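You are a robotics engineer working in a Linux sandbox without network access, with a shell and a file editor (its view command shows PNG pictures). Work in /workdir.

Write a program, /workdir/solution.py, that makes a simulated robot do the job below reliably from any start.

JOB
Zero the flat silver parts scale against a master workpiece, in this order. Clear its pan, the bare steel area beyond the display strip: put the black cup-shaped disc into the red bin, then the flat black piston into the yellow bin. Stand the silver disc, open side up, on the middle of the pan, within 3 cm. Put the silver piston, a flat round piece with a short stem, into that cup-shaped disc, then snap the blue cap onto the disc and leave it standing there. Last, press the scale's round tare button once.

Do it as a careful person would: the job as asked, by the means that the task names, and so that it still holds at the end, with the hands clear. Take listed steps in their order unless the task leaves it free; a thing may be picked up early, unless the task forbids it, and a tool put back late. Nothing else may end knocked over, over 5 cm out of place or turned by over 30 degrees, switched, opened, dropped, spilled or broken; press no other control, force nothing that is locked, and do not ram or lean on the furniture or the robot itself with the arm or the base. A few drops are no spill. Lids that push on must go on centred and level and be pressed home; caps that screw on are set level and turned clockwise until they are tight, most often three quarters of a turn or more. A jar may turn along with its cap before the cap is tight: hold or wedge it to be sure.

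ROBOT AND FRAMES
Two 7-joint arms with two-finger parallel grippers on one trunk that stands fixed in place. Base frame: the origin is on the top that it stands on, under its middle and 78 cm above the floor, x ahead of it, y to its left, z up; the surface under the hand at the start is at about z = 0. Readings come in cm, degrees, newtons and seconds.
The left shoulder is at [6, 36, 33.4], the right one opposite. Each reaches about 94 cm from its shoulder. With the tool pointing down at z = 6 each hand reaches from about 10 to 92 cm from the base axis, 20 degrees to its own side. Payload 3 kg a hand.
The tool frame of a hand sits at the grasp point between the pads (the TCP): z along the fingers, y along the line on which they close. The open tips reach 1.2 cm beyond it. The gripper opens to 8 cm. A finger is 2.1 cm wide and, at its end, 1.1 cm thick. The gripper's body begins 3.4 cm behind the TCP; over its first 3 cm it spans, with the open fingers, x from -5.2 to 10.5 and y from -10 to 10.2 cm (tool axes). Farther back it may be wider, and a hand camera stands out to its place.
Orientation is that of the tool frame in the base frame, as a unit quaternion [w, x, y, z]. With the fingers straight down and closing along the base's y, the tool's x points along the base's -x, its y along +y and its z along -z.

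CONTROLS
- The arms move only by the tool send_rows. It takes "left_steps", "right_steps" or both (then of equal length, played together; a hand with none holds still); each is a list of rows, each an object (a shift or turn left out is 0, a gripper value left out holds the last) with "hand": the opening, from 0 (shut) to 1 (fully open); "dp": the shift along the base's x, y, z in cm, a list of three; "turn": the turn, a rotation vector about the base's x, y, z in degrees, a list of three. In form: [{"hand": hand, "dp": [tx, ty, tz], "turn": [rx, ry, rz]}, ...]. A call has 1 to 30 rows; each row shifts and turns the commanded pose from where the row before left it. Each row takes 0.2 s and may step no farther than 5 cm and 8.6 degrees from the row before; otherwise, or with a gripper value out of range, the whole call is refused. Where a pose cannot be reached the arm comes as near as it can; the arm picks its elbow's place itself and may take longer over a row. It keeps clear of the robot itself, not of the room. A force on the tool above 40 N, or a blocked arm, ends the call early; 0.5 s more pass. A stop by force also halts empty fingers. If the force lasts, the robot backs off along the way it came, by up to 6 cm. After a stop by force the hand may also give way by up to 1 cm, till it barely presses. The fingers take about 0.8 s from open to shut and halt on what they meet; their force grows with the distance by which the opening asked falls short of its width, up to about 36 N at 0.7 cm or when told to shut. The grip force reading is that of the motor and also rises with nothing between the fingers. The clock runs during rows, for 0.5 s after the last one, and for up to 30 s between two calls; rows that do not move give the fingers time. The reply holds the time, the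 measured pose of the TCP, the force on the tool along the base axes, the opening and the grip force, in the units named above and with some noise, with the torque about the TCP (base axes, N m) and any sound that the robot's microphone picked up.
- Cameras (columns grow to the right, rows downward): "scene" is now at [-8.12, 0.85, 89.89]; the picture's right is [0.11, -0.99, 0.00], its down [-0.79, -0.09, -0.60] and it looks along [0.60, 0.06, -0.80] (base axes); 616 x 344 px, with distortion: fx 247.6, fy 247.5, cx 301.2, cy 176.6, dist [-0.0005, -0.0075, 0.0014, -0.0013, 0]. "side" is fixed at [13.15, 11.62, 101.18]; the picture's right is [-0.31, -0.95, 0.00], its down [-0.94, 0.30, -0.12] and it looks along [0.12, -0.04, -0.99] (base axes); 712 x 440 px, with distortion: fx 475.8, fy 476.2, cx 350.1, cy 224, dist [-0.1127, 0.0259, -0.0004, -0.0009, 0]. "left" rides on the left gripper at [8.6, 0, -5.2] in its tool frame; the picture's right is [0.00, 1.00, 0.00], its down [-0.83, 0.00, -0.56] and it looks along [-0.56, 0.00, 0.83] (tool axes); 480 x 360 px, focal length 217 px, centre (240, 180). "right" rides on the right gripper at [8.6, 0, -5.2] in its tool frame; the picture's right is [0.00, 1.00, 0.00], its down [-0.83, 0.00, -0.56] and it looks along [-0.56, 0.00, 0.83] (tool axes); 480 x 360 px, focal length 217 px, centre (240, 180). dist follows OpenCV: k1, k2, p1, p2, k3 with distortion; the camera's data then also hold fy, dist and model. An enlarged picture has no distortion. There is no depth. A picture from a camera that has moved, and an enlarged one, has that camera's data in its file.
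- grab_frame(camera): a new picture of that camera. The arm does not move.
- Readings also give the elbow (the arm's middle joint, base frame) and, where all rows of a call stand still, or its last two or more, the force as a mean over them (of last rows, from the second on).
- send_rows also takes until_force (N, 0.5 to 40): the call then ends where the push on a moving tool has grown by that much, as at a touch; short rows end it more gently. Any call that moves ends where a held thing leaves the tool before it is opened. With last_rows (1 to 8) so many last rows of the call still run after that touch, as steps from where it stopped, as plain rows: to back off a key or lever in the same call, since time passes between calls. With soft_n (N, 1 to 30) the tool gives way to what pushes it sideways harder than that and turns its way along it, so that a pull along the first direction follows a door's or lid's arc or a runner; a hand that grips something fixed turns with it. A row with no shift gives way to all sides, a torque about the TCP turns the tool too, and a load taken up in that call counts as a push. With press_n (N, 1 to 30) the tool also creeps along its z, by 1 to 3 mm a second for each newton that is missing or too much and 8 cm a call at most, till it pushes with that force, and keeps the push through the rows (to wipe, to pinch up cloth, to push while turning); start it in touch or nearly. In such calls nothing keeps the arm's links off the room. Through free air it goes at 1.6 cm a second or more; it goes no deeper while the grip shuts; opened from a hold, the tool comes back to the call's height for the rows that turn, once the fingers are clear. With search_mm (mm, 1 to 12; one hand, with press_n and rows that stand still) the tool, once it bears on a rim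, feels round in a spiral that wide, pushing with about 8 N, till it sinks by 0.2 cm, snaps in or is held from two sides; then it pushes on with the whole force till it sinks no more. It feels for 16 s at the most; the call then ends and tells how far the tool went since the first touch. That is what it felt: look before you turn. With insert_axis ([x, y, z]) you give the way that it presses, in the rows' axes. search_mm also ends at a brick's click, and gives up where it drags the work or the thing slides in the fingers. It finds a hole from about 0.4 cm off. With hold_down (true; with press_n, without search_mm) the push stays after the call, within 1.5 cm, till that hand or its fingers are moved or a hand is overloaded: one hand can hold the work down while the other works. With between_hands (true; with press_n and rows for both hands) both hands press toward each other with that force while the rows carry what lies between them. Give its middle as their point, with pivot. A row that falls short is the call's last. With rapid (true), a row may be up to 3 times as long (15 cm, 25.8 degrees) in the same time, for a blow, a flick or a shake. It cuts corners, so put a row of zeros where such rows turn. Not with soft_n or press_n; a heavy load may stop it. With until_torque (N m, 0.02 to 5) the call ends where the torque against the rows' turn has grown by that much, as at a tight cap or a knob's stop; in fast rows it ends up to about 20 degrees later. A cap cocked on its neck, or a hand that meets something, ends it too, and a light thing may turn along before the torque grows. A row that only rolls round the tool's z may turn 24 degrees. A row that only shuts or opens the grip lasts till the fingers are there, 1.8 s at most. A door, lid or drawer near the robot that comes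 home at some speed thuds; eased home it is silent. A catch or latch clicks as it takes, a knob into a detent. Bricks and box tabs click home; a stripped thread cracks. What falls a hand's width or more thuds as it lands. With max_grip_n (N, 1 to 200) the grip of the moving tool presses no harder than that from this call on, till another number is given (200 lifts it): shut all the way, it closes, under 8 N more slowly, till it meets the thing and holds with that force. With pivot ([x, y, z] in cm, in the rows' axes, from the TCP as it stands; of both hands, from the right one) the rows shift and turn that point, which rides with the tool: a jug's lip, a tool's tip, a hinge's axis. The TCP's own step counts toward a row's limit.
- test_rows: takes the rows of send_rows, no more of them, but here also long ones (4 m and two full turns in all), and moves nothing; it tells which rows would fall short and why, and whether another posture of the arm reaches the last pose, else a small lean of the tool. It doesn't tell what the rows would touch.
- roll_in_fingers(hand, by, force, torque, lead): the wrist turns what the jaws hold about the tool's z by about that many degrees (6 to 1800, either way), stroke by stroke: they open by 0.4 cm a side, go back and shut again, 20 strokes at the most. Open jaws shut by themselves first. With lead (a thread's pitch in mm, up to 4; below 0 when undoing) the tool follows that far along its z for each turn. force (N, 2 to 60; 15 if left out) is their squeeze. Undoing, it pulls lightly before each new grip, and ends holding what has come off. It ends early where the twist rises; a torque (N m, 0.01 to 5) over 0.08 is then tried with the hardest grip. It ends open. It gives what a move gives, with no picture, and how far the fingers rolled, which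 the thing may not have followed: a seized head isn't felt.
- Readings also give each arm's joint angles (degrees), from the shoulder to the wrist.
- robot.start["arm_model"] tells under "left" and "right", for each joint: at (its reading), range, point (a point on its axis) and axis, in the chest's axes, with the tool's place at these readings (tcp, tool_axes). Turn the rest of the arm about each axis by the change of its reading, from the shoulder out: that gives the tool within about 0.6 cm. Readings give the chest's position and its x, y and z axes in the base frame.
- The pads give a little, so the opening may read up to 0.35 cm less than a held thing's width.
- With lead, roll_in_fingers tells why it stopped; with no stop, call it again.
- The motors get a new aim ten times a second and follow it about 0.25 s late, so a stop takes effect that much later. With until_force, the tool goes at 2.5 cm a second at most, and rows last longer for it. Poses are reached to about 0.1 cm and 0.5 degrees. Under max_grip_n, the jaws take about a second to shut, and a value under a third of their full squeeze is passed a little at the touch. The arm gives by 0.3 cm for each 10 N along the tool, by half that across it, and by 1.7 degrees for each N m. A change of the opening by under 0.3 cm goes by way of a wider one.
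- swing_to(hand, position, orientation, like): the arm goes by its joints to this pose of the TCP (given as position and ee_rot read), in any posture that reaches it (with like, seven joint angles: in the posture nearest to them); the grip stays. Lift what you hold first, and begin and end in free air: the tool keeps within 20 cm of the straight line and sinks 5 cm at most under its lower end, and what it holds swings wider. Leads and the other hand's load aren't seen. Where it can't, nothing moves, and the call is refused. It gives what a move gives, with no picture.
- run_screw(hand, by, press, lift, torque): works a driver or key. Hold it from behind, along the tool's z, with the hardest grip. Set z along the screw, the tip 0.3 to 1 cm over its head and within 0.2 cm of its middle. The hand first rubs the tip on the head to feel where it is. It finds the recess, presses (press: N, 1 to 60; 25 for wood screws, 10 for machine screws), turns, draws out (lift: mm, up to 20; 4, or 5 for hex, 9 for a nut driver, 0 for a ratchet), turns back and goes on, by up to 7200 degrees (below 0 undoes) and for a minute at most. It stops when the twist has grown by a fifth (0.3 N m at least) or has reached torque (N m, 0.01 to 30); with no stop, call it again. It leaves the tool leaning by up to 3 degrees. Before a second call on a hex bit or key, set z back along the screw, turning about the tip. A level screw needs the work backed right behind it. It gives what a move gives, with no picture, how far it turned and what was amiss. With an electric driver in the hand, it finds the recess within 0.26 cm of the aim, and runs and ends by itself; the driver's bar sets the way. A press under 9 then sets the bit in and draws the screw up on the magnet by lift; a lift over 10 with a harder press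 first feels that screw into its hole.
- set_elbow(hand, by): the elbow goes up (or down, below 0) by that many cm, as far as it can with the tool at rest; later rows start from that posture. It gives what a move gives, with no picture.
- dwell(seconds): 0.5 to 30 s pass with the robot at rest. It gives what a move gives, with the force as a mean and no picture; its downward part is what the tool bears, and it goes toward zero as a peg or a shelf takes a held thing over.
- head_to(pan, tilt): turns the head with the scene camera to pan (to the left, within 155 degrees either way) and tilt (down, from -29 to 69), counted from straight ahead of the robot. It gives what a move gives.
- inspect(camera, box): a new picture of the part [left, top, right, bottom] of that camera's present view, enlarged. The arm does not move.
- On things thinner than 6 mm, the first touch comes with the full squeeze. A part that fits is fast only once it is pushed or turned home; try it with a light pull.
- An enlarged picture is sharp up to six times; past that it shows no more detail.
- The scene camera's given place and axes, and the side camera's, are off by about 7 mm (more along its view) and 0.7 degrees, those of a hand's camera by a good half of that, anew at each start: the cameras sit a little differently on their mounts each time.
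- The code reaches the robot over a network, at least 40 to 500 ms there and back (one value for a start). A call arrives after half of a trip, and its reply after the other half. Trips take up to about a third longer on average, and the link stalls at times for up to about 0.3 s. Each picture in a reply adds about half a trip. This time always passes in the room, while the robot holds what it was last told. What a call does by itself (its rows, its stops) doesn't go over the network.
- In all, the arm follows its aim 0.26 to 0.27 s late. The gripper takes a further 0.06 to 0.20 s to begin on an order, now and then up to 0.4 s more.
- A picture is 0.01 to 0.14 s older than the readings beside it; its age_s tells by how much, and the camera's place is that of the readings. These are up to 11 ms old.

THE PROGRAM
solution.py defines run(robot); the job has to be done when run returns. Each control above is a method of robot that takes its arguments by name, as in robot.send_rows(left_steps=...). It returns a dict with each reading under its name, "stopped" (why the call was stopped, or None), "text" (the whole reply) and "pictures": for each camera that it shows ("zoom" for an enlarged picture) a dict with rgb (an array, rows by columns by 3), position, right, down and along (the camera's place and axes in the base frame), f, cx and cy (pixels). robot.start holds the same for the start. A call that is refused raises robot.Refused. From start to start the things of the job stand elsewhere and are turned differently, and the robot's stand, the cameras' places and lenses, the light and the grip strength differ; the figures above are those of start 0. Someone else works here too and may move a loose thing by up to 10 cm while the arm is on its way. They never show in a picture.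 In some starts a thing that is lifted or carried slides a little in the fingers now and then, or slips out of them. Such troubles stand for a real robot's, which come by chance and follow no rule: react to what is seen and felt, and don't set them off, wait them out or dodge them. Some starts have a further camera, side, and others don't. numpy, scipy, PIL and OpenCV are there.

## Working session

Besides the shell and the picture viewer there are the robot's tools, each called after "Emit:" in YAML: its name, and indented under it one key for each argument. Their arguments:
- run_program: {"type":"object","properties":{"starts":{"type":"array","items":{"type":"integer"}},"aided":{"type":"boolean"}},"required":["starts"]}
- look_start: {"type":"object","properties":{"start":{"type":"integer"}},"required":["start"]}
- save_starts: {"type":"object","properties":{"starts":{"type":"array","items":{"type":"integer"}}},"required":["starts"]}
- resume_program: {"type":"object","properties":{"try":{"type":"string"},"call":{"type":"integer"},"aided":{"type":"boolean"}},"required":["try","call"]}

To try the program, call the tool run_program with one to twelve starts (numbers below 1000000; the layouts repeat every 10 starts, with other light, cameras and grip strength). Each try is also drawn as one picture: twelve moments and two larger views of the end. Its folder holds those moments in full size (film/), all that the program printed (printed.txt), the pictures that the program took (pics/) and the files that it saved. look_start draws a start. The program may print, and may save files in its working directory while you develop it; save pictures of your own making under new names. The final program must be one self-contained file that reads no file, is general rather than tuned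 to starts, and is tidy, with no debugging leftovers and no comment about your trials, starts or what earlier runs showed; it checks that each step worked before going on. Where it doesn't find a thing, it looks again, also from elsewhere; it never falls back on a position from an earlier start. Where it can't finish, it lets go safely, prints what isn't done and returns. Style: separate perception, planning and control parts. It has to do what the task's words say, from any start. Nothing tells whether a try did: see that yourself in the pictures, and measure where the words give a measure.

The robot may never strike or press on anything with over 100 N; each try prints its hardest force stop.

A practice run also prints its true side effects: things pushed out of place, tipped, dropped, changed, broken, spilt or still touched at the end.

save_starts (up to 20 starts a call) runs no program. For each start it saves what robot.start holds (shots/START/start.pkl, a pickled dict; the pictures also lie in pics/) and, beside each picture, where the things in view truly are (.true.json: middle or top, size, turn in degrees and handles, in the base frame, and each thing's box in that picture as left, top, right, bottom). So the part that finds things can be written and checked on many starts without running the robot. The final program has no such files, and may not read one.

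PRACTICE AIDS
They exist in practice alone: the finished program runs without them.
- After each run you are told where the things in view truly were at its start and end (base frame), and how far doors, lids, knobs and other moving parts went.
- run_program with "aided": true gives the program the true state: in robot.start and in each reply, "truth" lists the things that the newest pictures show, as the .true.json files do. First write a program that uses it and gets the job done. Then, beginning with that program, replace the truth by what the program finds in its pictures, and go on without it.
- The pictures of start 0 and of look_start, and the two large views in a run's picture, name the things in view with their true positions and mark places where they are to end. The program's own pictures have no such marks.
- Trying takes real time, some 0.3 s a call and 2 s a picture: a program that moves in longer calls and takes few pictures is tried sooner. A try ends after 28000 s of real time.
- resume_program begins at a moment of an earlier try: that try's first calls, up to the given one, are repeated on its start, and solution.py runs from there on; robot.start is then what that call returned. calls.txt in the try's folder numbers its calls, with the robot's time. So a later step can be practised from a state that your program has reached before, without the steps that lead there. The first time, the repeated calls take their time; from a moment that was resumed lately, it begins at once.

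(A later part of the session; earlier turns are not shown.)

View /workdir/dev/m.png

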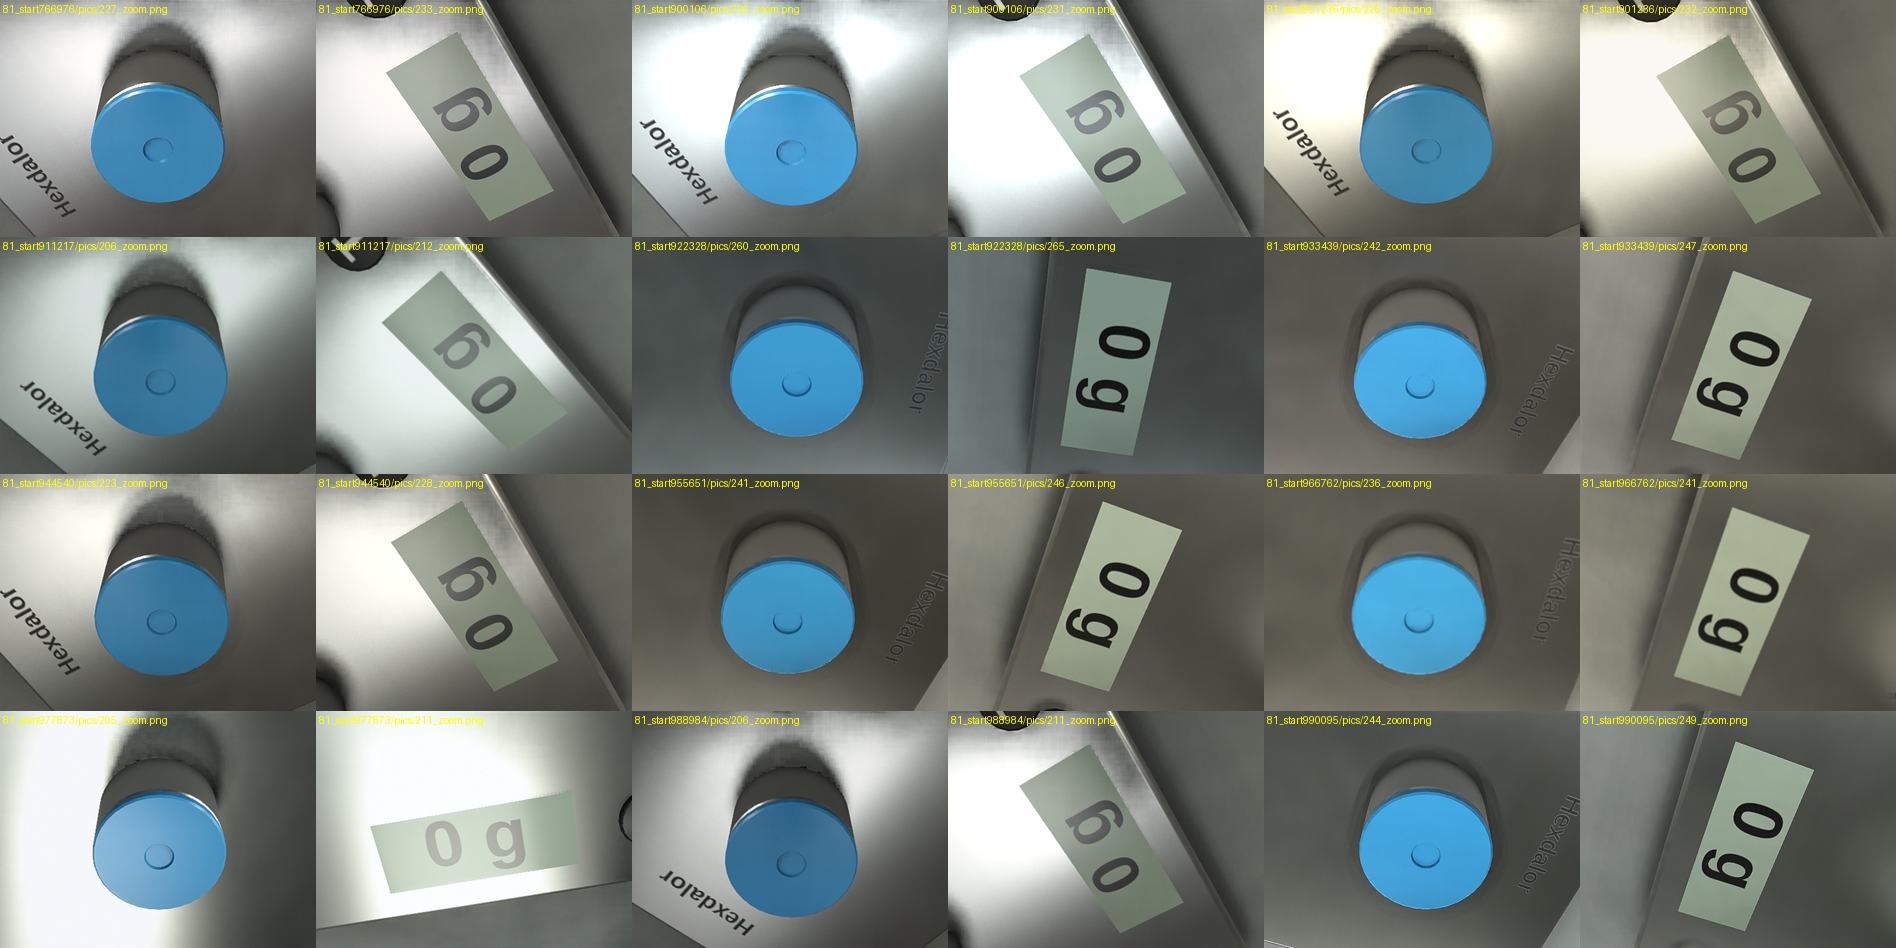

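View /workdir/runs/081_start900106/film.png

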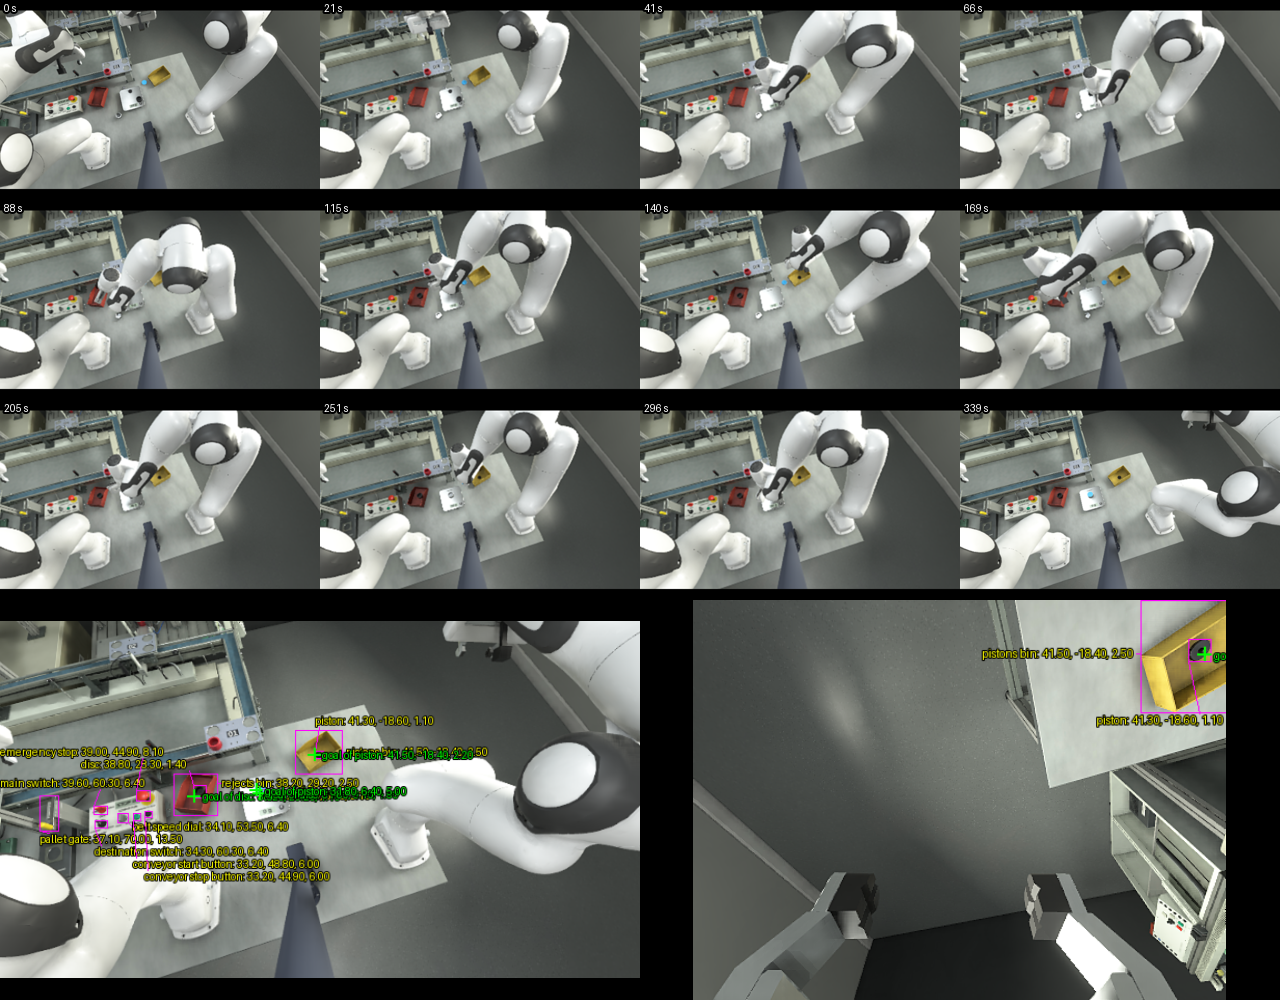

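Emit:
run_program:
  starts: [312340,323451,334562,345673,356784,367895,378906,389017,390128,301239,413576,424688]

```text
start 312340: the program ran to its end; ended at 333 s after 180 calls; force stops 0; side effects: none; picture: runs/082_start312340/film.png
truly, at the start (base frame, cm): disc middle [30.8, 6.7, 2.9], turned -151.0 degrees; rejects bin middle [39.5, 31.0, 2.5], turned -84.0 degrees; piston middle [36.3, 13.3, 2.6], turned -117.0 degrees; pistons bin middle [49.5, -13.6, 2.5], turned 88.0 degrees; disc middle [25.3, 22.3, 1.3], turned 169.0 degrees; parts scale pan top [33.3, 10.2, 1.8], turned -90.0 degrees; piston middle [48.0, 10.4, 0.8], turned -123.0 degrees; parts scale tare button middle [25.3, 5.0, 1.9], slid to -0.0 (shut 0.0, open 0.2); pallet plate middle [59.5, 9.8, 13.0], turned 0.0 degrees; emergency stop middle [49.0, 44.9, 8.1], slid to 0.0 (shut 0.0, open 0.8); disc middle [56.4, 16.1, 16.1], turned 0.0 degrees; conveyor stop button middle [43.2, 44.9, 6.0], slid to -0.0 (shut 0.0, open 0.4); conveyor start button middle [43.2, 48.8, 6.0], slid to -0.0 (shut 0.0, open 0.4); belt speed dial middle [44.1, 53.5, 6.4], turned to 0.0 degrees (shut -45.0, open 45.0); main switch middle [49.6, 60.3, 6.4], turned to 90.0 degrees (shut 0.0, open 90.0); destination switch middle [44.3, 60.3, 6.4], turned to -45.0 degrees (shut -45.0, open 45.0)
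truly, at the end (base frame, cm): disc middle [38.9, 31.6, 1.4], turned 179.0 degrees; rejects bin middle [39.5, 31.0, 2.5], turned -84.0 degrees; piston middle [48.8, -13.5, 1.1], turned -146.0 degrees; pistons bin middle [49.5, -13.6, 2.5], turned 88.0 degrees; disc middle [33.4, 10.5, 3.1], turned 178.0 degrees; parts scale pan top [33.3, 10.2, 1.8], turned -90.0 degrees; piston middle [33.3, 10.5, 3.1], turned -120.0 degrees; parts scale tare button middle [25.3, 5.0, 1.9], slid to -0.0 (shut 0.0, open 0.2); pallet gate middle [47.1, 70.0, 13.5], slid to 0.0 (shut 0.0, open 2.4); belt speed dial middle [44.1, 53.5, 6.4], turned to 0.0 degrees (shut -45.0, open 45.0); destination switch middle [44.3, 60.3, 6.4], turned to -45.0 degrees (shut -45.0, open 45.0); conveyor start button middle [43.2, 48.8, 6.0], slid to -0.0 (shut 0.0, open 0.4); main switch middle [49.6, 60.3, 6.4], turned to 90.0 degrees (shut 0.0, open 90.0); emergency stop middle [49.0, 44.9, 8.1], slid to 0.0 (shut 0.0, open 0.8); conveyor stop button middle [43.2, 44.9, 6.0], slid to -0.0 (shut 0.0, open 0.4); disc tray middle [26.5, 60.0, 0.8], turned 0.0 degrees
truly, parts that move: parts scale tare button slides from 0 (shut) to 2 (open) mm: -0 at the start, -0 to -0 on the way, -0 at the end; emergency stop slides from 0 (shut) to 8 (open) mm: 0 at the start, 0 to 0 on the way, 0 at the end; conveyor stop button slides from 0 (shut) to 4 (open) mm: -0 at the start, -0 to -0 on the way, -0 at the end; conveyor start button slides from 0 (shut) to 4 (open) mm: -0 at the start, -0 to -0 on the way, -0 at the end; belt speed dial turns from -45 (shut) to 45 (open) degrees: 0 at the start, 0 to 0 on the way, 0 at the end; main switch turns from 0 (shut) to 90 (open) degrees: 90 at the start, 90 to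 90 on the way, 90 at the end; destination switch turns from -45 (shut) to 45 (open) degrees: -45 at the start, -45 to -45 on the way, -45 at the end; pallet gate slides from 0 (shut) to 24 (open) mm: 0 at the start, 0 to 0 on the way, 0 at the end
Done.

start 323451: the program ran to its end; ended at 396 s after 212 calls; force stops 0; side effects: none; picture: runs/082_start323451/film.png
truly, at the start (base frame, cm): disc middle [26.0, -6.3, 2.9], turned 133.0 degrees; rejects bin middle [30.3, 30.7, 2.5], turned 11.0 degrees; piston middle [30.8, 4.4, 2.6], turned 67.0 degrees; pistons bin middle [35.9, -24.0, 2.5], turned -4.0 degrees; disc middle [24.5, 16.5, 1.3], turned -167.0 degrees; parts scale pan top [28.3, -0.5, 1.8], turned -90.0 degrees; piston middle [39.4, 4.1, 0.8], turned -43.0 degrees; parts scale tare button middle [20.3, -5.7, 1.9], slid to -0.0 (shut 0.0, open 0.2); disc middle [51.4, 16.1, 16.1], turned 0.0 degrees; pallet plate middle [54.5, 9.8, 13.0], turned 0.0 degrees; emergency stop middle [44.0, 44.9, 8.1], slid to 0.0 (shut 0.0, open 0.8); conveyor stop button middle [38.2, 44.9, 6.0], slid to -0.0 (shut 0.0, open 0.4); conveyor start button middle [38.2, 48.8, 6.0], slid to -0.0 (shut 0.0, open 0.4); belt speed dial middle [39.1, 53.5, 6.4], turned to 0.0 degrees (shut -45.0, open 45.0); main switch middle [44.6, 60.3, 6.4], turned to 90.0 degrees (shut 0.0, open 90.0); destination switch middle [39.3, 60.3, 6.4], turned to -45.0 degrees (shut -45.0, open 45.0)
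truly, at the end (base frame, cm): disc middle [30.6, 30.1, 1.4], turned 154.0 degrees; rejects bin middle [30.3, 30.7, 2.5], turned 11.0 degrees; piston middle [36.5, -23.7, 1.1], turned 42.0 degrees; pistons bin middle [35.9, -24.0, 2.5], turned -4.0 degrees; disc middle [28.6, -0.1, 3.1], turned -163.0 degrees; parts scale pan top [28.3, -0.5, 1.8], turned -90.0 degrees; piston middle [28.5, -0.2, 3.1], turned -44.0 degrees; parts scale tare button middle [20.3, -5.7, 1.9], slid to -0.0 (shut 0.0, open 0.2); pallet gate middle [42.1, 70.0, 13.5], slid to 0.0 (shut 0.0, open 2.4); belt speed dial middle [39.1, 53.5, 6.4], turned to 0.0 degrees (shut -45.0, open 45.0); destination switch middle [39.3, 60.3, 6.4], turned to -45.0 degrees (shut -45.0, open 45.0); conveyor start button middle [38.2, 48.8, 6.0], slid to -0.0 (shut 0.0, open 0.4); main switch middle [44.6, 60.3, 6.4], turned to 90.0 degrees (shut 0.0, open 90.0); emergency stop middle [44.0, 44.9, 8.1], slid to 0.0 (shut 0.0, open 0.8); conveyor stop button middle [38.2, 44.9, 6.0], slid to -0.0 (shut 0.0, open 0.4); press lever middle [38.5, 95.5, 32.0], turned to -0.0 degrees (shut 0.0, open 90.0)
truly, parts that move: parts scale tare button slides from 0 (shut) to 2 (open) mm: -0 at the start, -0 to -0 on the way, -0 at the end; emergency stop slides from 0 (shut) to 8 (open) mm: 0 at the start, 0 to 0 on the way, 0 at the end; conveyor stop button slides from 0 (shut) to 4 (open) mm: -0 at the start, -0 to -0 on the way, -0 at the end; conveyor start button slides from 0 (shut) to 4 (open) mm: -0 at the start, -0 to -0 on the way, -0 at the end; belt speed dial turns from -45 (shut) to 45 (open) degrees: 0 at the start, 0 to 0 on the way, 0 at the end; main switch turns from 0 (shut) to 90 (open) degrees: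 90 at the start, 90 to 90 on the way, 90 at the end; destination switch turns from -45 (shut) to 45 (open) degrees: -45 at the start, -45 to -45 on the way, -45 at the end; pallet gate slides from 0 (shut) to 24 (open) mm: 0 at the start, 0 to 0 on the way, 0 at the end
Done.

start 334562: the program ran to its end; ended at 336 s after 202 calls; force stops 0; side effects: none; picture: runs/082_start334562/film.png
truly, at the start (base frame, cm): disc middle [26.4, -9.1, 2.9], turned 82.0 degrees; rejects bin middle [28.5, 18.9, 2.5], turned -75.0 degrees; piston middle [24.3, -2.6, 2.6], turned -93.0 degrees; pistons bin middle [39.5, -29.2, 2.5], turned 172.0 degrees; disc middle [15.5, 9.5, 1.3], turned 166.0 degrees; parts scale pan top [23.3, -4.8, 1.8], turned -90.0 degrees; piston middle [35.5, -1.4, 0.8], turned -10.0 degrees; parts scale tare button middle [15.3, -10.0, 1.9], slid to -0.0 (shut 0.0, open 0.2); disc middle [46.4, 11.1, 16.1], turned 0.0 degrees; pallet plate middle [49.5, 4.8, 13.0], turned 0.0 degrees; emergency stop middle [39.0, 39.9, 8.1], slid to 0.0 (shut 0.0, open 0.8)
truly, at the end (base frame, cm): disc middle [29.1, 18.2, 1.4], turned 52.0 degrees; rejects bin middle [28.5, 18.9, 2.5], turned -75.0 degrees; piston middle [42.2, -28.9, 1.1], turned -112.0 degrees; pistons bin middle [39.5, -29.2, 2.5], turned 172.0 degrees; disc middle [23.3, -5.1, 3.1], turned 158.0 degrees; parts scale pan top [23.3, -4.8, 1.8], turned -90.0 degrees; piston middle [23.3, -5.0, 3.1], turned 40.0 degrees; parts scale tare button middle [15.3, -10.0, 1.9], slid to -0.0 (shut 0.0, open 0.2); pallet gate middle [37.1, 65.0, 13.5], slid to 0.0 (shut 0.0, open 2.4); press lever middle [33.5, 90.5, 32.0], turned to -0.0 degrees (shut 0.0, open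 90.0); destination switch middle [34.3, 55.3, 6.4], turned to -45.0 degrees (shut -45.0, open 45.0); main switch middle [39.6, 55.3, 6.4], turned to 90.0 degrees (shut 0.0, open 90.0); belt speed dial middle [34.1, 48.5, 6.4], turned to 0.0 degrees (shut -45.0, open 45.0); emergency stop middle [39.0, 39.9, 8.1], slid to 0.0 (shut 0.0, open 0.8); conveyor start button middle [33.2, 43.8, 6.0], slid to -0.0 (shut 0.0, open 0.4); conveyor stop button middle [33.2, 39.9, 6.0], slid to -0.0 (shut 0.0, open 0.4)
truly, parts that move: parts scale tare button slides from 0 (shut) to 2 (open) mm: -0 at the start, -0 to -0 on the way, -0 at the end; emergency stop slides from 0 (shut) to 8 (open) mm: 0 at the start, 0 to 0 on the way, 0 at the end; press lever turns from 0 (shut) to 90 (open) degrees: -0 at the start, -0 to -0 on the way, -0 at the end; destination switch turns from -45 (shut) to 45 (open) degrees: -45 at the start, -45 to -45 on the way, -45 at the end; main switch turns from 0 (shut) to 90 (open) degrees: 90 at the start, 90 to 90 on the way, 90 at the end; belt speed dial turns from -45 (shut) to 45 (open) degrees: 0 at the start, 0 to 0 on the way, 0 at the end; conveyor start button slides from 0 (shut) to 4 (open) mm: -0 at the start, -0 to -0 on the way, -0 at the end; conveyor stop button slides from 0 (shut) to 4 (open) mm: -0 at the start, -0 to -0 on the way, -0 at the end
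Setback: the black piston slipped out of the fingers.
Done.

start 345673: the program ran to its end; ended at 297 s after 180 calls; force stops 0; side effects: none; picture: runs/082_start345673/film.png
truly, at the start (base frame, cm): disc middle [25.1, 2.6, 2.9], turned -81.0 degrees; rejects bin middle [26.4, 27.0, 2.5], turned -171.0 degrees; piston middle [23.5, 10.1, 2.6], turned 99.0 degrees; pistons bin middle [40.6, -28.5, 2.5], turned 78.0 degrees; disc middle [17.5, 17.0, 1.3], turned 0.0 degrees; parts scale pan top [20.8, 6.1, 1.8], turned -90.0 degrees; piston middle [36.9, 4.2, 0.8], turned -70.0 degrees; parts scale tare button middle [12.8, 0.9, 1.9], slid to -0.0 (shut 0.0, open 0.2); emergency stop middle [39.0, 44.9, 8.1], slid to 0.0 (shut 0.0, open 0.8); disc middle [46.4, 16.1, 16.1], turned 0.0 degrees; pallet plate middle [49.5, 9.8, 13.0], turned 0.0 degrees; conveyor stop button middle [33.2, 44.9, 6.0], slid to -0.0 (shut 0.0, open 0.4); conveyor start button middle [33.2, 48.8, 6.0], slid to -0.0 (shut 0.0, open 0.4); belt speed dial middle [34.1, 53.5, 6.4], turned to 0.0 degrees (shut -45.0, open 45.0); main switch middle [39.6, 60.3, 6.4], turned to 90.0 degrees (shut 0.0, open 90.0); destination switch middle [34.3, 60.3, 6.4], turned to -45.0 degrees (shut -45.0, open 45.0)
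truly, at the end (base frame, cm): disc middle [26.7, 27.3, 1.4], turned -41.0 degrees; rejects bin middle [26.4, 27.0, 2.5], turned -171.0 degrees; piston middle [41.1, -28.2, 1.1], turned 49.0 degrees; pistons bin middle [40.6, -28.5, 2.5], turned 77.0 degrees; disc middle [20.8, 6.5, 3.1], turned 0.0 degrees; parts scale pan top [20.8, 6.1, 1.8], turned -90.0 degrees; piston middle [20.9, 6.5, 3.1], turned -60.0 degrees; parts scale tare button middle [12.8, 0.9, 1.9], slid to -0.0 (shut 0.0, open 0.2); pallet gate middle [37.1, 70.0, 13.5], slid to 0.0 (shut 0.0, open 2.4); belt speed dial middle [34.1, 53.5, 6.4], turned to 0.0 degrees (shut -45.0, open 45.0); destination switch middle [34.3, 60.3, 6.4], turned to -45.0 degrees (shut -45.0, open 45.0); main switch middle [39.6, 60.3, 6.4], turned to 90.0 degrees (shut 0.0, open 90.0); emergency stop middle [39.0, 44.9, 8.1], slid to 0.0 (shut 0.0, open 0.8); conveyor start button middle [33.2, 48.8, 6.0], slid to -0.0 (shut 0.0, open 0.4); conveyor stop button middle [33.2, 44.9, 6.0], slid to -0.0 (shut 0.0, open 0.4); press lever middle [33.5, 95.5, 32.0], turned to -0.0 degrees (shut 0.0, open 90.0)
truly, parts that move: parts scale tare button slides from 0 (shut) to 2 (open) mm: -0 at the start, -0 to -0 on the way, -0 at the end; emergency stop slides from 0 (shut) to 8 (open) mm: 0 at the start, 0 to 0 on the way, 0 at the end; conveyor stop button slides from 0 (shut) to 4 (open) mm: -0 at the start, -0 to -0 on the way, -0 at the end; conveyor start button slides from 0 (shut) to 4 (open) mm: -0 at the start, -0 to -0 on the way, -0 at the end; belt speed dial turns from -45 (shut) to 45 (open) degrees: 0 at the start, 0 to 0 on the way, 0 at the end; main switch turns from 0 (shut) to 90 (open) degrees: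 90 at the start, 90 to 90 on the way, 90 at the end; destination switch turns from -45 (shut) to 45 (open) degrees: -45 at the start, -45 to -45 on the way, -45 at the end; pallet gate slides from 0 (shut) to 24 (open) mm: 0 at the start, 0 to 0 on the way, 0 at the end
Done.

start 356784: the program ran to its end; ended at 329 s after 179 calls; force stops 0; side effects: none; picture: runs/082_start356784/film.png
truly, at the start (base frame, cm): disc middle [21.8, 0.5, 2.9], turned -160.0 degrees; rejects bin middle [32.3, 23.0, 2.5], turned -165.0 degrees; piston middle [18.1, 7.2, 2.6], turned 32.0 degrees; pistons bin middle [38.4, -29.0, 2.5], turned -23.0 degrees; disc middle [16.5, 18.2, 1.3], turned -55.0 degrees; parts scale pan top [23.3, 5.5, 1.8], turned -90.0 degrees; piston middle [35.9, 7.1, 0.8], turned -166.0 degrees; parts scale tare button middle [15.3, 0.3, 1.9], slid to -0.0 (shut 0.0, open 0.2); pallet plate middle [49.5, 4.8, 13.0], turned 0.0 degrees; emergency stop middle [39.0, 39.9, 8.1], slid to 0.0 (shut 0.0, open 0.8); disc middle [46.4, 11.1, 16.1], turned 0.0 degrees; conveyor stop button middle [33.2, 39.9, 6.0], slid to -0.0 (shut 0.0, open 0.4); belt speed dial middle [34.1, 48.5, 6.4], turned to 0.0 degrees (shut -45.0, open 45.0); main switch middle [39.6, 55.3, 6.4], turned to 90.0 degrees (shut 0.0, open 90.0); destination switch middle [34.3, 55.3, 6.4], turned to -45.0 degrees (shut -45.0, open 45.0); pallet gate middle [37.1, 65.0, 13.5], slid to 0.0 (shut 0.0, open 2.4)
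truly, at the end (base frame, cm): disc middle [31.6, 22.5, 1.4], turned -150.0 degrees; rejects bin middle [32.3, 23.0, 2.5], turned -165.0 degrees; piston middle [37.6, -29.6, 1.1], turned -8.0 degrees; pistons bin middle [38.4, -29.0, 2.5], turned -23.0 degrees; disc middle [23.1, 5.3, 3.1], turned -50.0 degrees; parts scale pan top [23.3, 5.5, 1.8], turned -90.0 degrees; piston middle [23.2, 5.3, 3.1], turned -139.0 degrees; parts scale tare button middle [15.3, 0.3, 1.9], slid to -0.0 (shut 0.0, open 0.2); pallet gate middle [37.1, 65.0, 13.5], slid to 0.0 (shut 0.0, open 2.4); press lever middle [33.5, 90.5, 32.0], turned to -0.0 degrees (shut 0.0, open 90.0); destination switch middle [34.3, 55.3, 6.4], turned to -45.0 degrees (shut -45.0, open 45.0); main switch middle [39.6, 55.3, 6.4], turned to 90.0 degrees (shut 0.0, open 90.0); belt speed dial middle [34.1, 48.5, 6.4], turned to 0.0 degrees (shut -45.0, open 45.0); emergency stop middle [39.0, 39.9, 8.1], slid to 0.0 (shut 0.0, open 0.8); conveyor stop button middle [33.2, 39.9, 6.0], slid to -0.0 (shut 0.0, open 0.4); press ram middle [30.0, 95.0, 19.5], slid to 0.0 (shut 0.0, open 6.6)
truly, parts that move: parts scale tare button slides from 0 (shut) to 2 (open) mm: -0 at the start, -0 to -0 on the way, -0 at the end; emergency stop slides from 0 (shut) to 8 (open) mm: 0 at the start, 0 to 0 on the way, 0 at the end; conveyor stop button slides from 0 (shut) to 4 (open) mm: -0 at the start, -0 to -0 on the way, -0 at the end; belt speed dial turns from -45 (shut) to 45 (open) degrees: 0 at the start, 0 to 0 on the way, 0 at the end; main switch turns from 0 (shut) to 90 (open) degrees: 90 at the start, 90 to 90 on the way, 90 at the end; destination switch turns from -45 (shut) to 45 (open) degrees: -45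 at the start, -45 to -45 on the way, -45 at the end; pallet gate slides from 0 (shut) to 24 (open) mm: 0 at the start, 0 to 0 on the way, 0 at the end; conveyor start button slides from 0 (shut) to 4 (open) mm: -0 at the start, -0 to -0 on the way, -0 at the end
Done.

start 367895: the program ran to its end; ended at 351 s after 208 calls; force stops 0; side effects: none; picture: runs/082_start367895/film.png
truly, at the start (base frame, cm): disc middle [31.8, -8.2, 2.9], turned 38.0 degrees; rejects bin middle [29.0, 24.2, 2.5], turned -152.0 degrees; piston middle [26.2, 0.4, 2.6], turned -75.0 degrees; pistons bin middle [37.3, -34.8, 2.5], turned -7.0 degrees; disc middle [13.9, 10.1, 1.3], turned 53.0 degrees; parts scale pan top [28.3, -2.8, 1.8], turned -90.0 degrees; piston middle [39.3, 8.5, 0.8], turned 19.0 degrees; parts scale tare button middle [20.3, -8.0, 1.9], slid to -0.0 (shut 0.0, open 0.2); disc middle [51.4, 11.1, 16.1], turned 0.0 degrees; pallet plate middle [54.5, 4.8, 13.0], turned 0.0 degrees; cap middle [37.0, -14.9, 0.4], turned 0.0 degrees; emergency stop middle [44.0, 39.9, 8.1], slid to 0.0 (shut 0.0, open 0.8); conveyor stop button middle [38.2, 39.9, 6.0], slid to -0.0 (shut 0.0, open 0.4); conveyor start button middle [38.2, 43.8, 6.0], slid to -0.0 (shut 0.0, open 0.4); belt speed dial middle [39.1, 48.5, 6.4], turned to 0.0 degrees (shut -45.0, open 45.0); main switch middle [44.6, 55.3, 6.4], turned to 90.0 degrees (shut 0.0, open 90.0)
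truly, at the end (base frame, cm): disc middle [29.3, 24.7, 1.4], turned 87.0 degrees; rejects bin middle [29.0, 24.2, 2.5], turned -152.0 degrees; piston middle [39.6, -35.2, 1.1], turned -85.0 degrees; pistons bin middle [37.3, -34.8, 2.5], turned -7.0 degrees; disc middle [28.5, -2.4, 3.1], turned 57.0 degrees; parts scale pan top [28.3, -2.8, 1.8], turned -90.0 degrees; piston middle [28.6, -2.4, 3.1], turned 27.0 degrees; parts scale tare button middle [20.3, -8.0, 1.9], slid to -0.0 (shut 0.0, open 0.2); pallet gate middle [42.1, 65.0, 13.5], slid to 0.0 (shut 0.0, open 2.4); press lever middle [38.5, 90.5, 32.0], turned to -0.0 degrees (shut 0.0, open 90.0); destination switch middle [39.3, 55.3, 6.4], turned to -45.0 degrees (shut -45.0, open 45.0); belt speed dial middle [39.1, 48.5, 6.4], turned to 0.0 degrees (shut -45.0, open 45.0); main switch middle [44.6, 55.3, 6.4], turned to 90.0 degrees (shut 0.0, open 90.0); conveyor start button middle [38.2, 43.8, 6.0], slid to -0.0 (shut 0.0, open 0.4); emergency stop middle [44.0, 39.9, 8.1], slid to 0.0 (shut 0.0, open 0.8); conveyor stop button middle [38.2, 39.9, 6.0], slid to -0.0 (shut 0.0, open 0.4)
truly, parts that move: parts scale tare button slides from 0 (shut) to 2 (open) mm: -0 at the start, -0 to -0 on the way, -0 at the end; emergency stop slides from 0 (shut) to 8 (open) mm: 0 at the start, 0 to 0 on the way, 0 at the end; conveyor stop button slides from 0 (shut) to 4 (open) mm: -0 at the start, -0 to -0 on the way, -0 at the end; conveyor start button slides from 0 (shut) to 4 (open) mm: -0 at the start, -0 to -0 on the way, -0 at the end; belt speed dial turns from -45 (shut) to 45 (open) degrees: 0 at the start, 0 to 0 on the way, 0 at the end; main switch turns from 0 (shut) to 90 (open) degrees: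 90 at the start, 90 to 90 on the way, 90 at the end; pallet gate slides from 0 (shut) to 24 (open) mm: 0 at the start, 0 to 0 on the way, 0 at the end; destination switch turns from -45 (shut) to 45 (open) degrees: -45 at the start, -45 to -45 on the way, -45 at the end
Done.

start 378906: the program ran to its end; ended at 336 s after 206 calls; force stops 0; side effects: none; picture: runs/082_start378906/film.png
truly, at the start (base frame, cm): disc middle [26.9, 1.2, 2.9], turned -35.0 degrees; rejects bin middle [38.2, 29.2, 2.5], turned -23.0 degrees; piston middle [35.4, 6.0, 2.6], turned 106.0 degrees; pistons bin middle [41.5, -18.4, 2.5], turned 107.0 degrees; disc middle [19.7, 17.7, 1.3], turned -88.0 degrees; parts scale pan top [31.8, 6.1, 1.8], turned -90.0 degrees; piston middle [40.5, 10.0, 0.8], turned 0.0 degrees; parts scale tare button middle [23.8, 0.9, 1.9], slid to -0.0 (shut 0.0, open 0.2); disc middle [46.4, 16.1, 16.1], turned 0.0 degrees; pallet plate middle [49.5, 9.8, 13.0], turned 0.0 degrees; emergency stop middle [39.0, 44.9, 8.1], slid to 0.0 (shut 0.0, open 0.8); conveyor stop button middle [33.2, 44.9, 6.0], slid to -0.0 (shut 0.0, open 0.4); conveyor start button middle [33.2, 48.8, 6.0], slid to -0.0 (shut 0.0, open 0.4); belt speed dial middle [34.1, 53.5, 6.4], turned to 0.0 degrees (shut -45.0, open 45.0); cap middle [40.5, -6.0, 0.4], turned 0.0 degrees; main switch middle [39.6, 60.3, 6.4], turned to 90.0 degrees (shut 0.0, open 90.0)
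truly, at the end (base frame, cm): disc middle [37.3, 28.9, 1.4], turned 5.0 degrees; rejects bin middle [38.2, 29.2, 2.5], turned -23.0 degrees; piston middle [41.7, -18.6, 1.1], turned 95.0 degrees; pistons bin middle [41.5, -18.4, 2.5], turned 107.0 degrees; disc middle [31.8, 6.1, 3.1], turned -75.0 degrees; parts scale pan top [31.8, 6.1, 1.8], turned -90.0 degrees; piston middle [31.8, 6.1, 3.1], turned -2.0 degrees; parts scale tare button middle [23.7, 0.9, 1.9], slid to -0.0 (shut 0.0, open 0.2); pallet gate middle [37.1, 70.0, 13.5], slid to 0.0 (shut 0.0, open 2.4); destination switch middle [34.3, 60.3, 6.4], turned to -45.0 degrees (shut -45.0, open 45.0); belt speed dial middle [34.1, 53.5, 6.4], turned to 0.0 degrees (shut -45.0, open 45.0); main switch middle [39.6, 60.3, 6.4], turned to 90.0 degrees (shut 0.0, open 90.0); emergency stop middle [39.0, 44.9, 8.1], slid to 0.0 (shut 0.0, open 0.8); conveyor start button middle [33.2, 48.8, 6.0], slid to -0.0 (shut 0.0, open 0.4); conveyor stop button middle [33.2, 44.9, 6.0], slid to -0.0 (shut 0.0, open 0.4); press lever middle [33.5, 95.5, 32.0], turned to -0.0 degrees (shut 0.0, open 90.0)
truly, parts that move: parts scale tare button slides from 0 (shut) to 2 (open) mm: -0 at the start, -0 to -0 on the way, -0 at the end; emergency stop slides from 0 (shut) to 8 (open) mm: 0 at the start, 0 to 0 on the way, 0 at the end; conveyor stop button slides from 0 (shut) to 4 (open) mm: -0 at the start, -0 to -0 on the way, -0 at the end; conveyor start button slides from 0 (shut) to 4 (open) mm: -0 at the start, -0 to -0 on the way, -0 at the end; belt speed dial turns from -45 (shut) to 45 (open) degrees: 0 at the start, 0 to 0 on the way, 0 at the end; main switch turns from 0 (shut) to 90 (open) degrees: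 90 at the start, 90 to 90 on the way, 90 at the end; pallet gate slides from 0 (shut) to 24 (open) mm: 0 at the start, 0 to 0 on the way, 0 at the end; destination switch turns from -45 (shut) to 45 (open) degrees: -45 at the start, -45 to -45 on the way, -45 at the end
Setback: the black piston was no longer under the fingers.
Done.

start 389017: the program ran to its end; ended at 337 s after 199 calls; force stops 0; side effects: none; picture: runs/082_start389017/film.png
truly, at the start (base frame, cm): disc middle [40.8, 1.3, 2.9], turned -11.0 degrees; rejects bin middle [38.3, 28.0, 2.5], turned 21.0 degrees; piston middle [37.0, 6.8, 2.6], turned -168.0 degrees; pistons bin middle [47.9, -24.4, 2.5], turned 166.0 degrees; disc middle [34.9, 14.4, 1.3], turned 76.0 degrees; parts scale pan top [36.7, 1.1, 1.8], turned -90.0 degrees; piston middle [47.3, 9.6, 0.8], turned 2.0 degrees; parts scale tare button middle [28.7, -4.1, 1.9], slid to -0.0 (shut 0.0, open 0.2); disc middle [56.4, 11.1, 16.1], turned 0.0 degrees; pallet plate middle [59.5, 4.8, 13.0], turned 0.0 degrees; emergency stop middle [49.0, 39.9, 8.1], slid to 0.0 (shut 0.0, open 0.8); cap middle [45.4, -11.0, 0.4], turned 0.0 degrees; conveyor stop button middle [43.2, 39.9, 6.0], slid to -0.0 (shut 0.0, open 0.4); conveyor start button middle [43.2, 43.8, 6.0], slid to -0.0 (shut 0.0, open 0.4); parts scale middle [34.9, 1.1, 0.9], turned -90.0 degrees; belt speed dial middle [44.1, 48.5, 6.4], turned to 0.0 degrees (shut -45.0, open 45.0)
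truly, at the end (base frame, cm): disc middle [38.3, 27.9, 1.4], turned 15.0 degrees; rejects bin middle [38.2, 28.0, 2.5], turned 21.0 degrees; piston middle [45.6, -24.9, 1.1], turned -173.0 degrees; pistons bin middle [47.9, -24.4, 2.5], turned 166.0 degrees; disc middle [36.6, 0.8, 3.1], turned 70.0 degrees; parts scale pan top [36.7, 1.1, 1.8], turned -90.0 degrees; piston middle [36.6, 0.8, 3.1], turned 0.0 degrees; parts scale tare button middle [28.7, -4.1, 1.9], slid to -0.0 (shut 0.0, open 0.2); pallet gate middle [47.1, 65.0, 13.5], slid to 0.0 (shut 0.0, open 2.4); press lever middle [43.5, 90.5, 32.0], turned to -0.0 degrees (shut 0.0, open 90.0); destination switch middle [44.3, 55.3, 6.4], turned to -45.0 degrees (shut -45.0, open 45.0); belt speed dial middle [44.1, 48.5, 6.4], turned to 0.0 degrees (shut -45.0, open 45.0); main switch middle [49.6, 55.3, 6.4], turned to 90.0 degrees (shut 0.0, open 90.0); conveyor start button middle [43.2, 43.8, 6.0], slid to -0.0 (shut 0.0, open 0.4); emergency stop middle [49.0, 39.9, 8.1], slid to 0.0 (shut 0.0, open 0.8); conveyor stop button middle [43.2, 39.9, 6.0], slid to -0.0 (shut 0.0, open 0.4)
truly, parts that move: parts scale tare button slides from 0 (shut) to 2 (open) mm: -0 at the start, -0 to -0 on the way, -0 at the end; emergency stop slides from 0 (shut) to 8 (open) mm: 0 at the start, 0 to 0 on the way, 0 at the end; conveyor stop button slides from 0 (shut) to 4 (open) mm: -0 at the start, -0 to -0 on the way, -0 at the end; conveyor start button slides from 0 (shut) to 4 (open) mm: -0 at the start, -0 to -0 on the way, -0 at the end; belt speed dial turns from -45 (shut) to 45 (open) degrees: 0 at the start, 0 to 0 on the way, 0 at the end; pallet gate slides from 0 (shut) to 24 (open) mm: 0 at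 the start, 0 to 0 on the way, 0 at the end; press lever turns from 0 (shut) to 90 (open) degrees: -0 at the start, -0 to -0 on the way, -0 at the end; destination switch turns from -45 (shut) to 45 (open) degrees: -45 at the start, -45 to -45 on the way, -45 at the end
Setback: the black piston slipped out of the fingers.
Setback: the silver disc slipped out of the fingers.
Done.

start 390128: the program ran to its end; ended at 459 s after 243 calls; force stops 0; side effects: none; picture: runs/082_start390128/film.png
truly, at the start (base frame, cm): disc middle [22.1, -13.1, 2.9], turned 97.0 degrees; rejects bin middle [23.7, 18.7, 2.5], turned -157.0 degrees; piston middle [23.3, -4.4, 2.6], turned 0.0 degrees; pistons bin middle [27.2, -35.9, 2.5], turned -140.0 degrees; disc middle [14.9, 6.4, 1.3], turned 97.0 degrees; parts scale pan top [23.3, -7.9, 1.8], turned -90.0 degrees; piston middle [39.8, 0.6, 0.8], turned 28.0 degrees; parts scale tare button middle [15.3, -13.1, 1.9], slid to -0.0 (shut 0.0, open 0.2); pallet plate middle [49.5, 4.8, 13.0], turned 0.0 degrees; disc middle [46.4, 11.1, 16.1], turned 0.0 degrees; cap middle [32.0, -20.0, 0.4], turned 0.0 degrees
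truly, at the end (base frame, cm): disc middle [23.6, 18.7, 1.4], turned 137.0 degrees; rejects bin middle [23.7, 18.7, 2.5], turned -157.0 degrees; piston middle [28.7, -34.6, 1.1], turned 29.0 degrees; pistons bin middle [27.2, -35.9, 2.5], turned -140.0 degrees; disc middle [24.1, -7.8, 3.1], turned 89.0 degrees; parts scale pan top [23.3, -7.9, 1.8], turned -90.0 degrees; piston middle [24.1, -7.8, 3.1], turned 29.0 degrees; parts scale tare button middle [15.3, -13.1, 1.9], slid to -0.0 (shut 0.0, open 0.2); pallet gate middle [37.1, 65.0, 13.5], slid to 0.0 (shut 0.0, open 2.4); destination switch middle [34.3, 55.3, 6.4], turned to -45.0 degrees (shut -45.0, open 45.0); main switch middle [39.6, 55.3, 6.4], turned to 90.0 degrees (shut 0.0, open 90.0); belt speed dial middle [34.1, 48.5, 6.4], turned to 0.0 degrees (shut -45.0, open 45.0); emergency stop middle [39.0, 39.9, 8.1], slid to 0.0 (shut 0.0, open 0.8); conveyor start button middle [33.2, 43.8, 6.0], slid to -0.0 (shut 0.0, open 0.4); conveyor stop button middle [33.2, 39.9, 6.0], slid to -0.0 (shut 0.0, open 0.4)
truly, parts that move: parts scale tare button slides from 0 (shut) to 2 (open) mm: -0 at the start, -0 to -0 on the way, -0 at the end; pallet gate slides from 0 (shut) to 24 (open) mm: 0 at the start, 0 to 0 on the way, 0 at the end; destination switch turns from -45 (shut) to 45 (open) degrees: -45 at the start, -45 to -45 on the way, -45 at the end; main switch turns from 0 (shut) to 90 (open) degrees: 90 at the start, 90 to 90 on the way, 90 at the end; belt speed dial turns from -45 (shut) to 45 (open) degrees: 0 at the start, 0 to 0 on the way, 0 at the end; emergency stop slides from 0 (shut) to 8 (open) mm: 0 at the start, 0 to 0 on the way, 0 at the end; conveyor start button slides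 from 0 (shut) to 4 (open) mm: -0 at the start, -0 to -0 on the way, -0 at the end; conveyor stop button slides from 0 (shut) to 4 (open) mm: -0 at the start, -0 to -0 on the way, -0 at the end
Setback: the black piston was no longer under the fingers.
Done.

start 301239: the program ran to its end; ended at 399 s after 236 calls; force stops 0; side effects: none; picture: runs/082_start301239/film.png
truly, at the start (base frame, cm): disc middle [30.7, -10.6, 2.9], turned 72.0 degrees; rejects bin middle [32.4, 23.5, 2.5], turned 101.0 degrees; piston middle [29.7, -3.0, 2.6], turned 47.0 degrees; pistons bin middle [37.8, -38.9, 2.5], turned -180.0 degrees; disc middle [29.2, 9.7, 1.3], turned -141.0 degrees; parts scale pan top [28.3, -7.9, 1.8], turned -90.0 degrees; piston middle [44.6, 0.3, 0.8], turned -21.0 degrees; parts scale tare button middle [20.3, -13.1, 1.9], slid to -0.0 (shut 0.0, open 0.2); disc middle [51.4, 6.1, 16.1], turned 0.0 degrees; pallet plate middle [54.5, -0.2, 13.0], turned 0.0 degrees; cap middle [37.0, -19.9, 0.4], turned 0.0 degrees; emergency stop middle [44.0, 34.9, 8.1], slid to 0.0 (shut 0.0, open 0.8); conveyor stop button middle [38.2, 34.9, 6.0], slid to -0.0 (shut 0.0, open 0.4); conveyor start button middle [38.2, 38.8, 6.0], slid to -0.0 (shut 0.0, open 0.4)
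truly, at the end (base frame, cm): disc middle [32.1, 22.9, 1.4], turned 52.0 degrees; rejects bin middle [32.4, 23.5, 2.5], turned 101.0 degrees; piston middle [39.3, -39.2, 1.1], turned -5.0 degrees; pistons bin middle [37.8, -38.9, 2.5], turned -180.0 degrees; disc middle [28.8, -8.2, 3.1], turned -135.0 degrees; parts scale pan top [28.3, -7.9, 1.8], turned -90.0 degrees; piston middle [28.8, -8.2, 3.1], turned -46.0 degrees; parts scale tare button middle [20.3, -13.1, 1.9], slid to -0.0 (shut 0.0, open 0.2); pallet gate middle [42.1, 60.0, 13.5], slid to 0.0 (shut 0.0, open 2.4); destination switch middle [39.3, 50.3, 6.4], turned to -45.0 degrees (shut -45.0, open 45.0); main switch middle [44.6, 50.3, 6.4], turned to 90.0 degrees (shut 0.0, open 90.0); belt speed dial middle [39.1, 43.5, 6.4], turned to 0.0 degrees (shut -45.0, open 45.0); conveyor start button middle [38.2, 38.8, 6.0], slid to -0.0 (shut 0.0, open 0.4); emergency stop middle [44.0, 34.9, 8.1], slid to 0.0 (shut 0.0, open 0.8); measure button middle [28.6, 71.0, 2.7], slid to -0.0 (shut 0.0, open 0.4); conveyor stop button middle [38.2, 34.9, 6.0], slid to -0.0 (shut 0.0, open 0.4)
truly, parts that move: parts scale tare button slides from 0 (shut) to 2 (open) mm: -0 at the start, -0 to -0 on the way, -0 at the end; emergency stop slides from 0 (shut) to 8 (open) mm: 0 at the start, 0 to 0 on the way, 0 at the end; conveyor stop button slides from 0 (shut) to 4 (open) mm: -0 at the start, -0 to -0 on the way, -0 at the end; conveyor start button slides from 0 (shut) to 4 (open) mm: -0 at the start, -0 to -0 on the way, -0 at the end; pallet gate slides from 0 (shut) to 24 (open) mm: 0 at the start, 0 to 0 on the way, 0 at the end; destination switch turns from -45 (shut) to 45 (open) degrees: -45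 at the start, -45 to -45 on the way, -45 at the end; main switch turns from 0 (shut) to 90 (open) degrees: 90 at the start, 90 to 90 on the way, 90 at the end; belt speed dial turns from -45 (shut) to 45 (open) degrees: 0 at the start, 0 to 0 on the way, 0 at the end
Setback: the blue cap does not lie flat on the disc.
Done.

start 413576: the program ran to its end; ended at 342 s after 203 calls; force stops 0; side effects: none; picture: runs/082_start413576/film.png
truly, at the start (base frame, cm): disc middle [26.9, 1.2, 2.9], turned -35.0 degrees; rejects bin middle [38.2, 29.2, 2.5], turned -23.0 degrees; piston middle [35.4, 6.0, 2.6], turned 106.0 degrees; pistons bin middle [41.5, -18.4, 2.5], turned 107.0 degrees; disc middle [19.7, 17.7, 1.3], turned -88.0 degrees; parts scale pan top [31.8, 6.1, 1.8], turned -90.0 degrees; piston middle [40.5, 10.0, 0.8], turned 0.0 degrees; parts scale tare button middle [23.8, 0.9, 1.9], slid to -0.0 (shut 0.0, open 0.2); pallet plate middle [49.5, 9.8, 13.0], turned 0.0 degrees; emergency stop middle [39.0, 44.9, 8.1], slid to 0.0 (shut 0.0, open 0.8); disc middle [46.4, 16.1, 16.1], turned 0.0 degrees; conveyor stop button middle [33.2, 44.9, 6.0], slid to -0.0 (shut 0.0, open 0.4); conveyor start button middle [33.2, 48.8, 6.0], slid to -0.0 (shut 0.0, open 0.4); belt speed dial middle [34.1, 53.5, 6.4], turned to 0.0 degrees (shut -45.0, open 45.0); main switch middle [39.6, 60.3, 6.4], turned to 90.0 degrees (shut 0.0, open 90.0); destination switch middle [34.3, 60.3, 6.4], turned to -45.0 degrees (shut -45.0, open 45.0)
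truly, at the end (base frame, cm): disc middle [37.2, 29.7, 1.4], turned -115.0 degrees; rejects bin middle [38.2, 29.2, 2.5], turned -23.0 degrees; piston middle [41.7, -18.6, 1.1], turned 117.0 degrees; pistons bin middle [41.5, -18.4, 2.5], turned 107.0 degrees; disc middle [31.9, 6.2, 3.1], turned -80.0 degrees; parts scale pan top [31.8, 6.1, 1.8], turned -90.0 degrees; piston middle [31.8, 6.2, 3.1], turned 10.0 degrees; parts scale tare button middle [23.8, 0.9, 1.9], slid to -0.0 (shut 0.0, open 0.2); pallet gate middle [37.1, 70.0, 13.5], slid to 0.0 (shut 0.0, open 2.4); destination switch middle [34.3, 60.3, 6.4], turned to -45.0 degrees (shut -45.0, open 45.0); belt speed dial middle [34.1, 53.5, 6.4], turned to 0.0 degrees (shut -45.0, open 45.0); main switch middle [39.6, 60.3, 6.4], turned to 90.0 degrees (shut 0.0, open 90.0); emergency stop middle [39.0, 44.9, 8.1], slid to 0.0 (shut 0.0, open 0.8); conveyor start button middle [33.2, 48.8, 6.0], slid to -0.0 (shut 0.0, open 0.4); conveyor stop button middle [33.2, 44.9, 6.0], slid to -0.0 (shut 0.0, open 0.4)
truly, parts that move: parts scale tare button slides from 0 (shut) to 2 (open) mm: -0 at the start, -0 to -0 on the way, -0 at the end; emergency stop slides from 0 (shut) to 8 (open) mm: 0 at the start, 0 to 0 on the way, 0 at the end; conveyor stop button slides from 0 (shut) to 4 (open) mm: -0 at the start, -0 to -0 on the way, -0 at the end; conveyor start button slides from 0 (shut) to 4 (open) mm: -0 at the start, -0 to -0 on the way, -0 at the end; belt speed dial turns from -45 (shut) to 45 (open) degrees: 0 at the start, 0 to 0 on the way, 0 at the end; main switch turns from 0 (shut) to 90 (open) degrees: 90 at the start, 90 to 90 on the way, 90 at the end; destination switch turns from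 -45 (shut) to 45 (open) degrees: -45 at the start, -45 to -45 on the way, -45 at the end; pallet gate slides from 0 (shut) to 24 (open) mm: 0 at the start, 0 to 0 on the way, 0 at the end
Setback: the black piston was no longer under the fingers.
Done.

start 424688: the program ran to its end; ended at 388 s after 221 calls; force stops 0; side effects: none; picture: runs/082_start424688/film.png
truly, at the start (base frame, cm): disc middle [22.1, -13.1, 2.9], turned 97.0 degrees; rejects bin middle [23.7, 18.7, 2.5], turned -157.0 degrees; piston middle [23.3, -4.4, 2.6], turned 0.0 degrees; pistons bin middle [27.2, -35.9, 2.5], turned -140.0 degrees; disc middle [14.9, 6.4, 1.3], turned 97.0 degrees; parts scale pan top [23.3, -7.9, 1.8], turned -90.0 degrees; piston middle [39.8, 0.6, 0.8], turned 28.0 degrees; parts scale tare button middle [15.3, -13.1, 1.9], slid to -0.0 (shut 0.0, open 0.2); disc middle [46.4, 11.1, 16.1], turned 0.0 degrees; pallet plate middle [49.5, 4.8, 13.0], turned 0.0 degrees; emergency stop middle [39.0, 39.9, 8.1], slid to 0.0 (shut 0.0, open 0.8); cap middle [32.0, -20.0, 0.4], turned 0.0 degrees
truly, at the end (base frame, cm): disc middle [24.0, 19.0, 1.4], turned 127.0 degrees; rejects bin middle [23.7, 18.7, 2.5], turned -157.0 degrees; piston middle [29.1, -33.8, 1.1], turned -10.0 degrees; pistons bin middle [27.2, -35.9, 2.5], turned -140.0 degrees; disc middle [23.6, -7.6, 3.1], turned 90.0 degrees; parts scale pan top [23.3, -7.9, 1.8], turned -90.0 degrees; piston middle [23.6, -7.6, 3.1], turned 25.0 degrees; parts scale tare button middle [15.3, -13.1, 1.9], slid to -0.0 (shut 0.0, open 0.2); pallet gate middle [37.1, 65.0, 13.5], slid to 0.0 (shut 0.0, open 2.4); destination switch middle [34.3, 55.3, 6.4], turned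 to -45.0 degrees (shut -45.0, open 45.0); main switch middle [39.6, 55.3, 6.4], turned to 90.0 degrees (shut 0.0, open 90.0); belt speed dial middle [34.1, 48.5, 6.4], turned to 0.0 degrees (shut -45.0, open 45.0); emergency stop middle [39.0, 39.9, 8.1], slid to 0.0 (shut 0.0, open 0.8); conveyor start button middle [33.2, 43.8, 6.0], slid to -0.0 (shut 0.0, open 0.4); conveyor stop button middle [33.2, 39.9, 6.0], slid to -0.0 (shut 0.0, open 0.4); measure button middle [23.6, 76.0, 2.7], slid to -0.0 (shut 0.0, open 0.4)
truly, parts that move: parts scale tare button slides from 0 (shut) to 2 (open) mm: -0 at the start, -0 to -0 on the way, -0 at the end; emergency stop slides from 0 (shut) to 8 (open) mm: 0 at the start, 0 to 0 on the way, 0 at the end; pallet gate slides from 0 (shut) to 24 (open) mm: 0 at the start, 0 to 0 on the way, 0 at the end; destination switch turns from -45 (shut) to 45 (open) degrees: -45 at the start, -45 to -45 on the way, -45 at the end; main switch turns from 0 (shut) to 90 (open) degrees: 90 at the start, 90 to 90 on the way, 90 at the end; belt speed dial turns from -45 (shut) to 45 (open) degrees: 0 at the start, 0 to 0 on the way, 0 at the end; conveyor start button slides from 0 (shut) to 4 (open) mm: -0 at the start, -0 to -0 on the way, -0 at the end; conveyor stop button slides from 0 (shut) to 4 (open) mm: -0 at the start, -0 to -0 on the way, -0 at the end
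Done.
```

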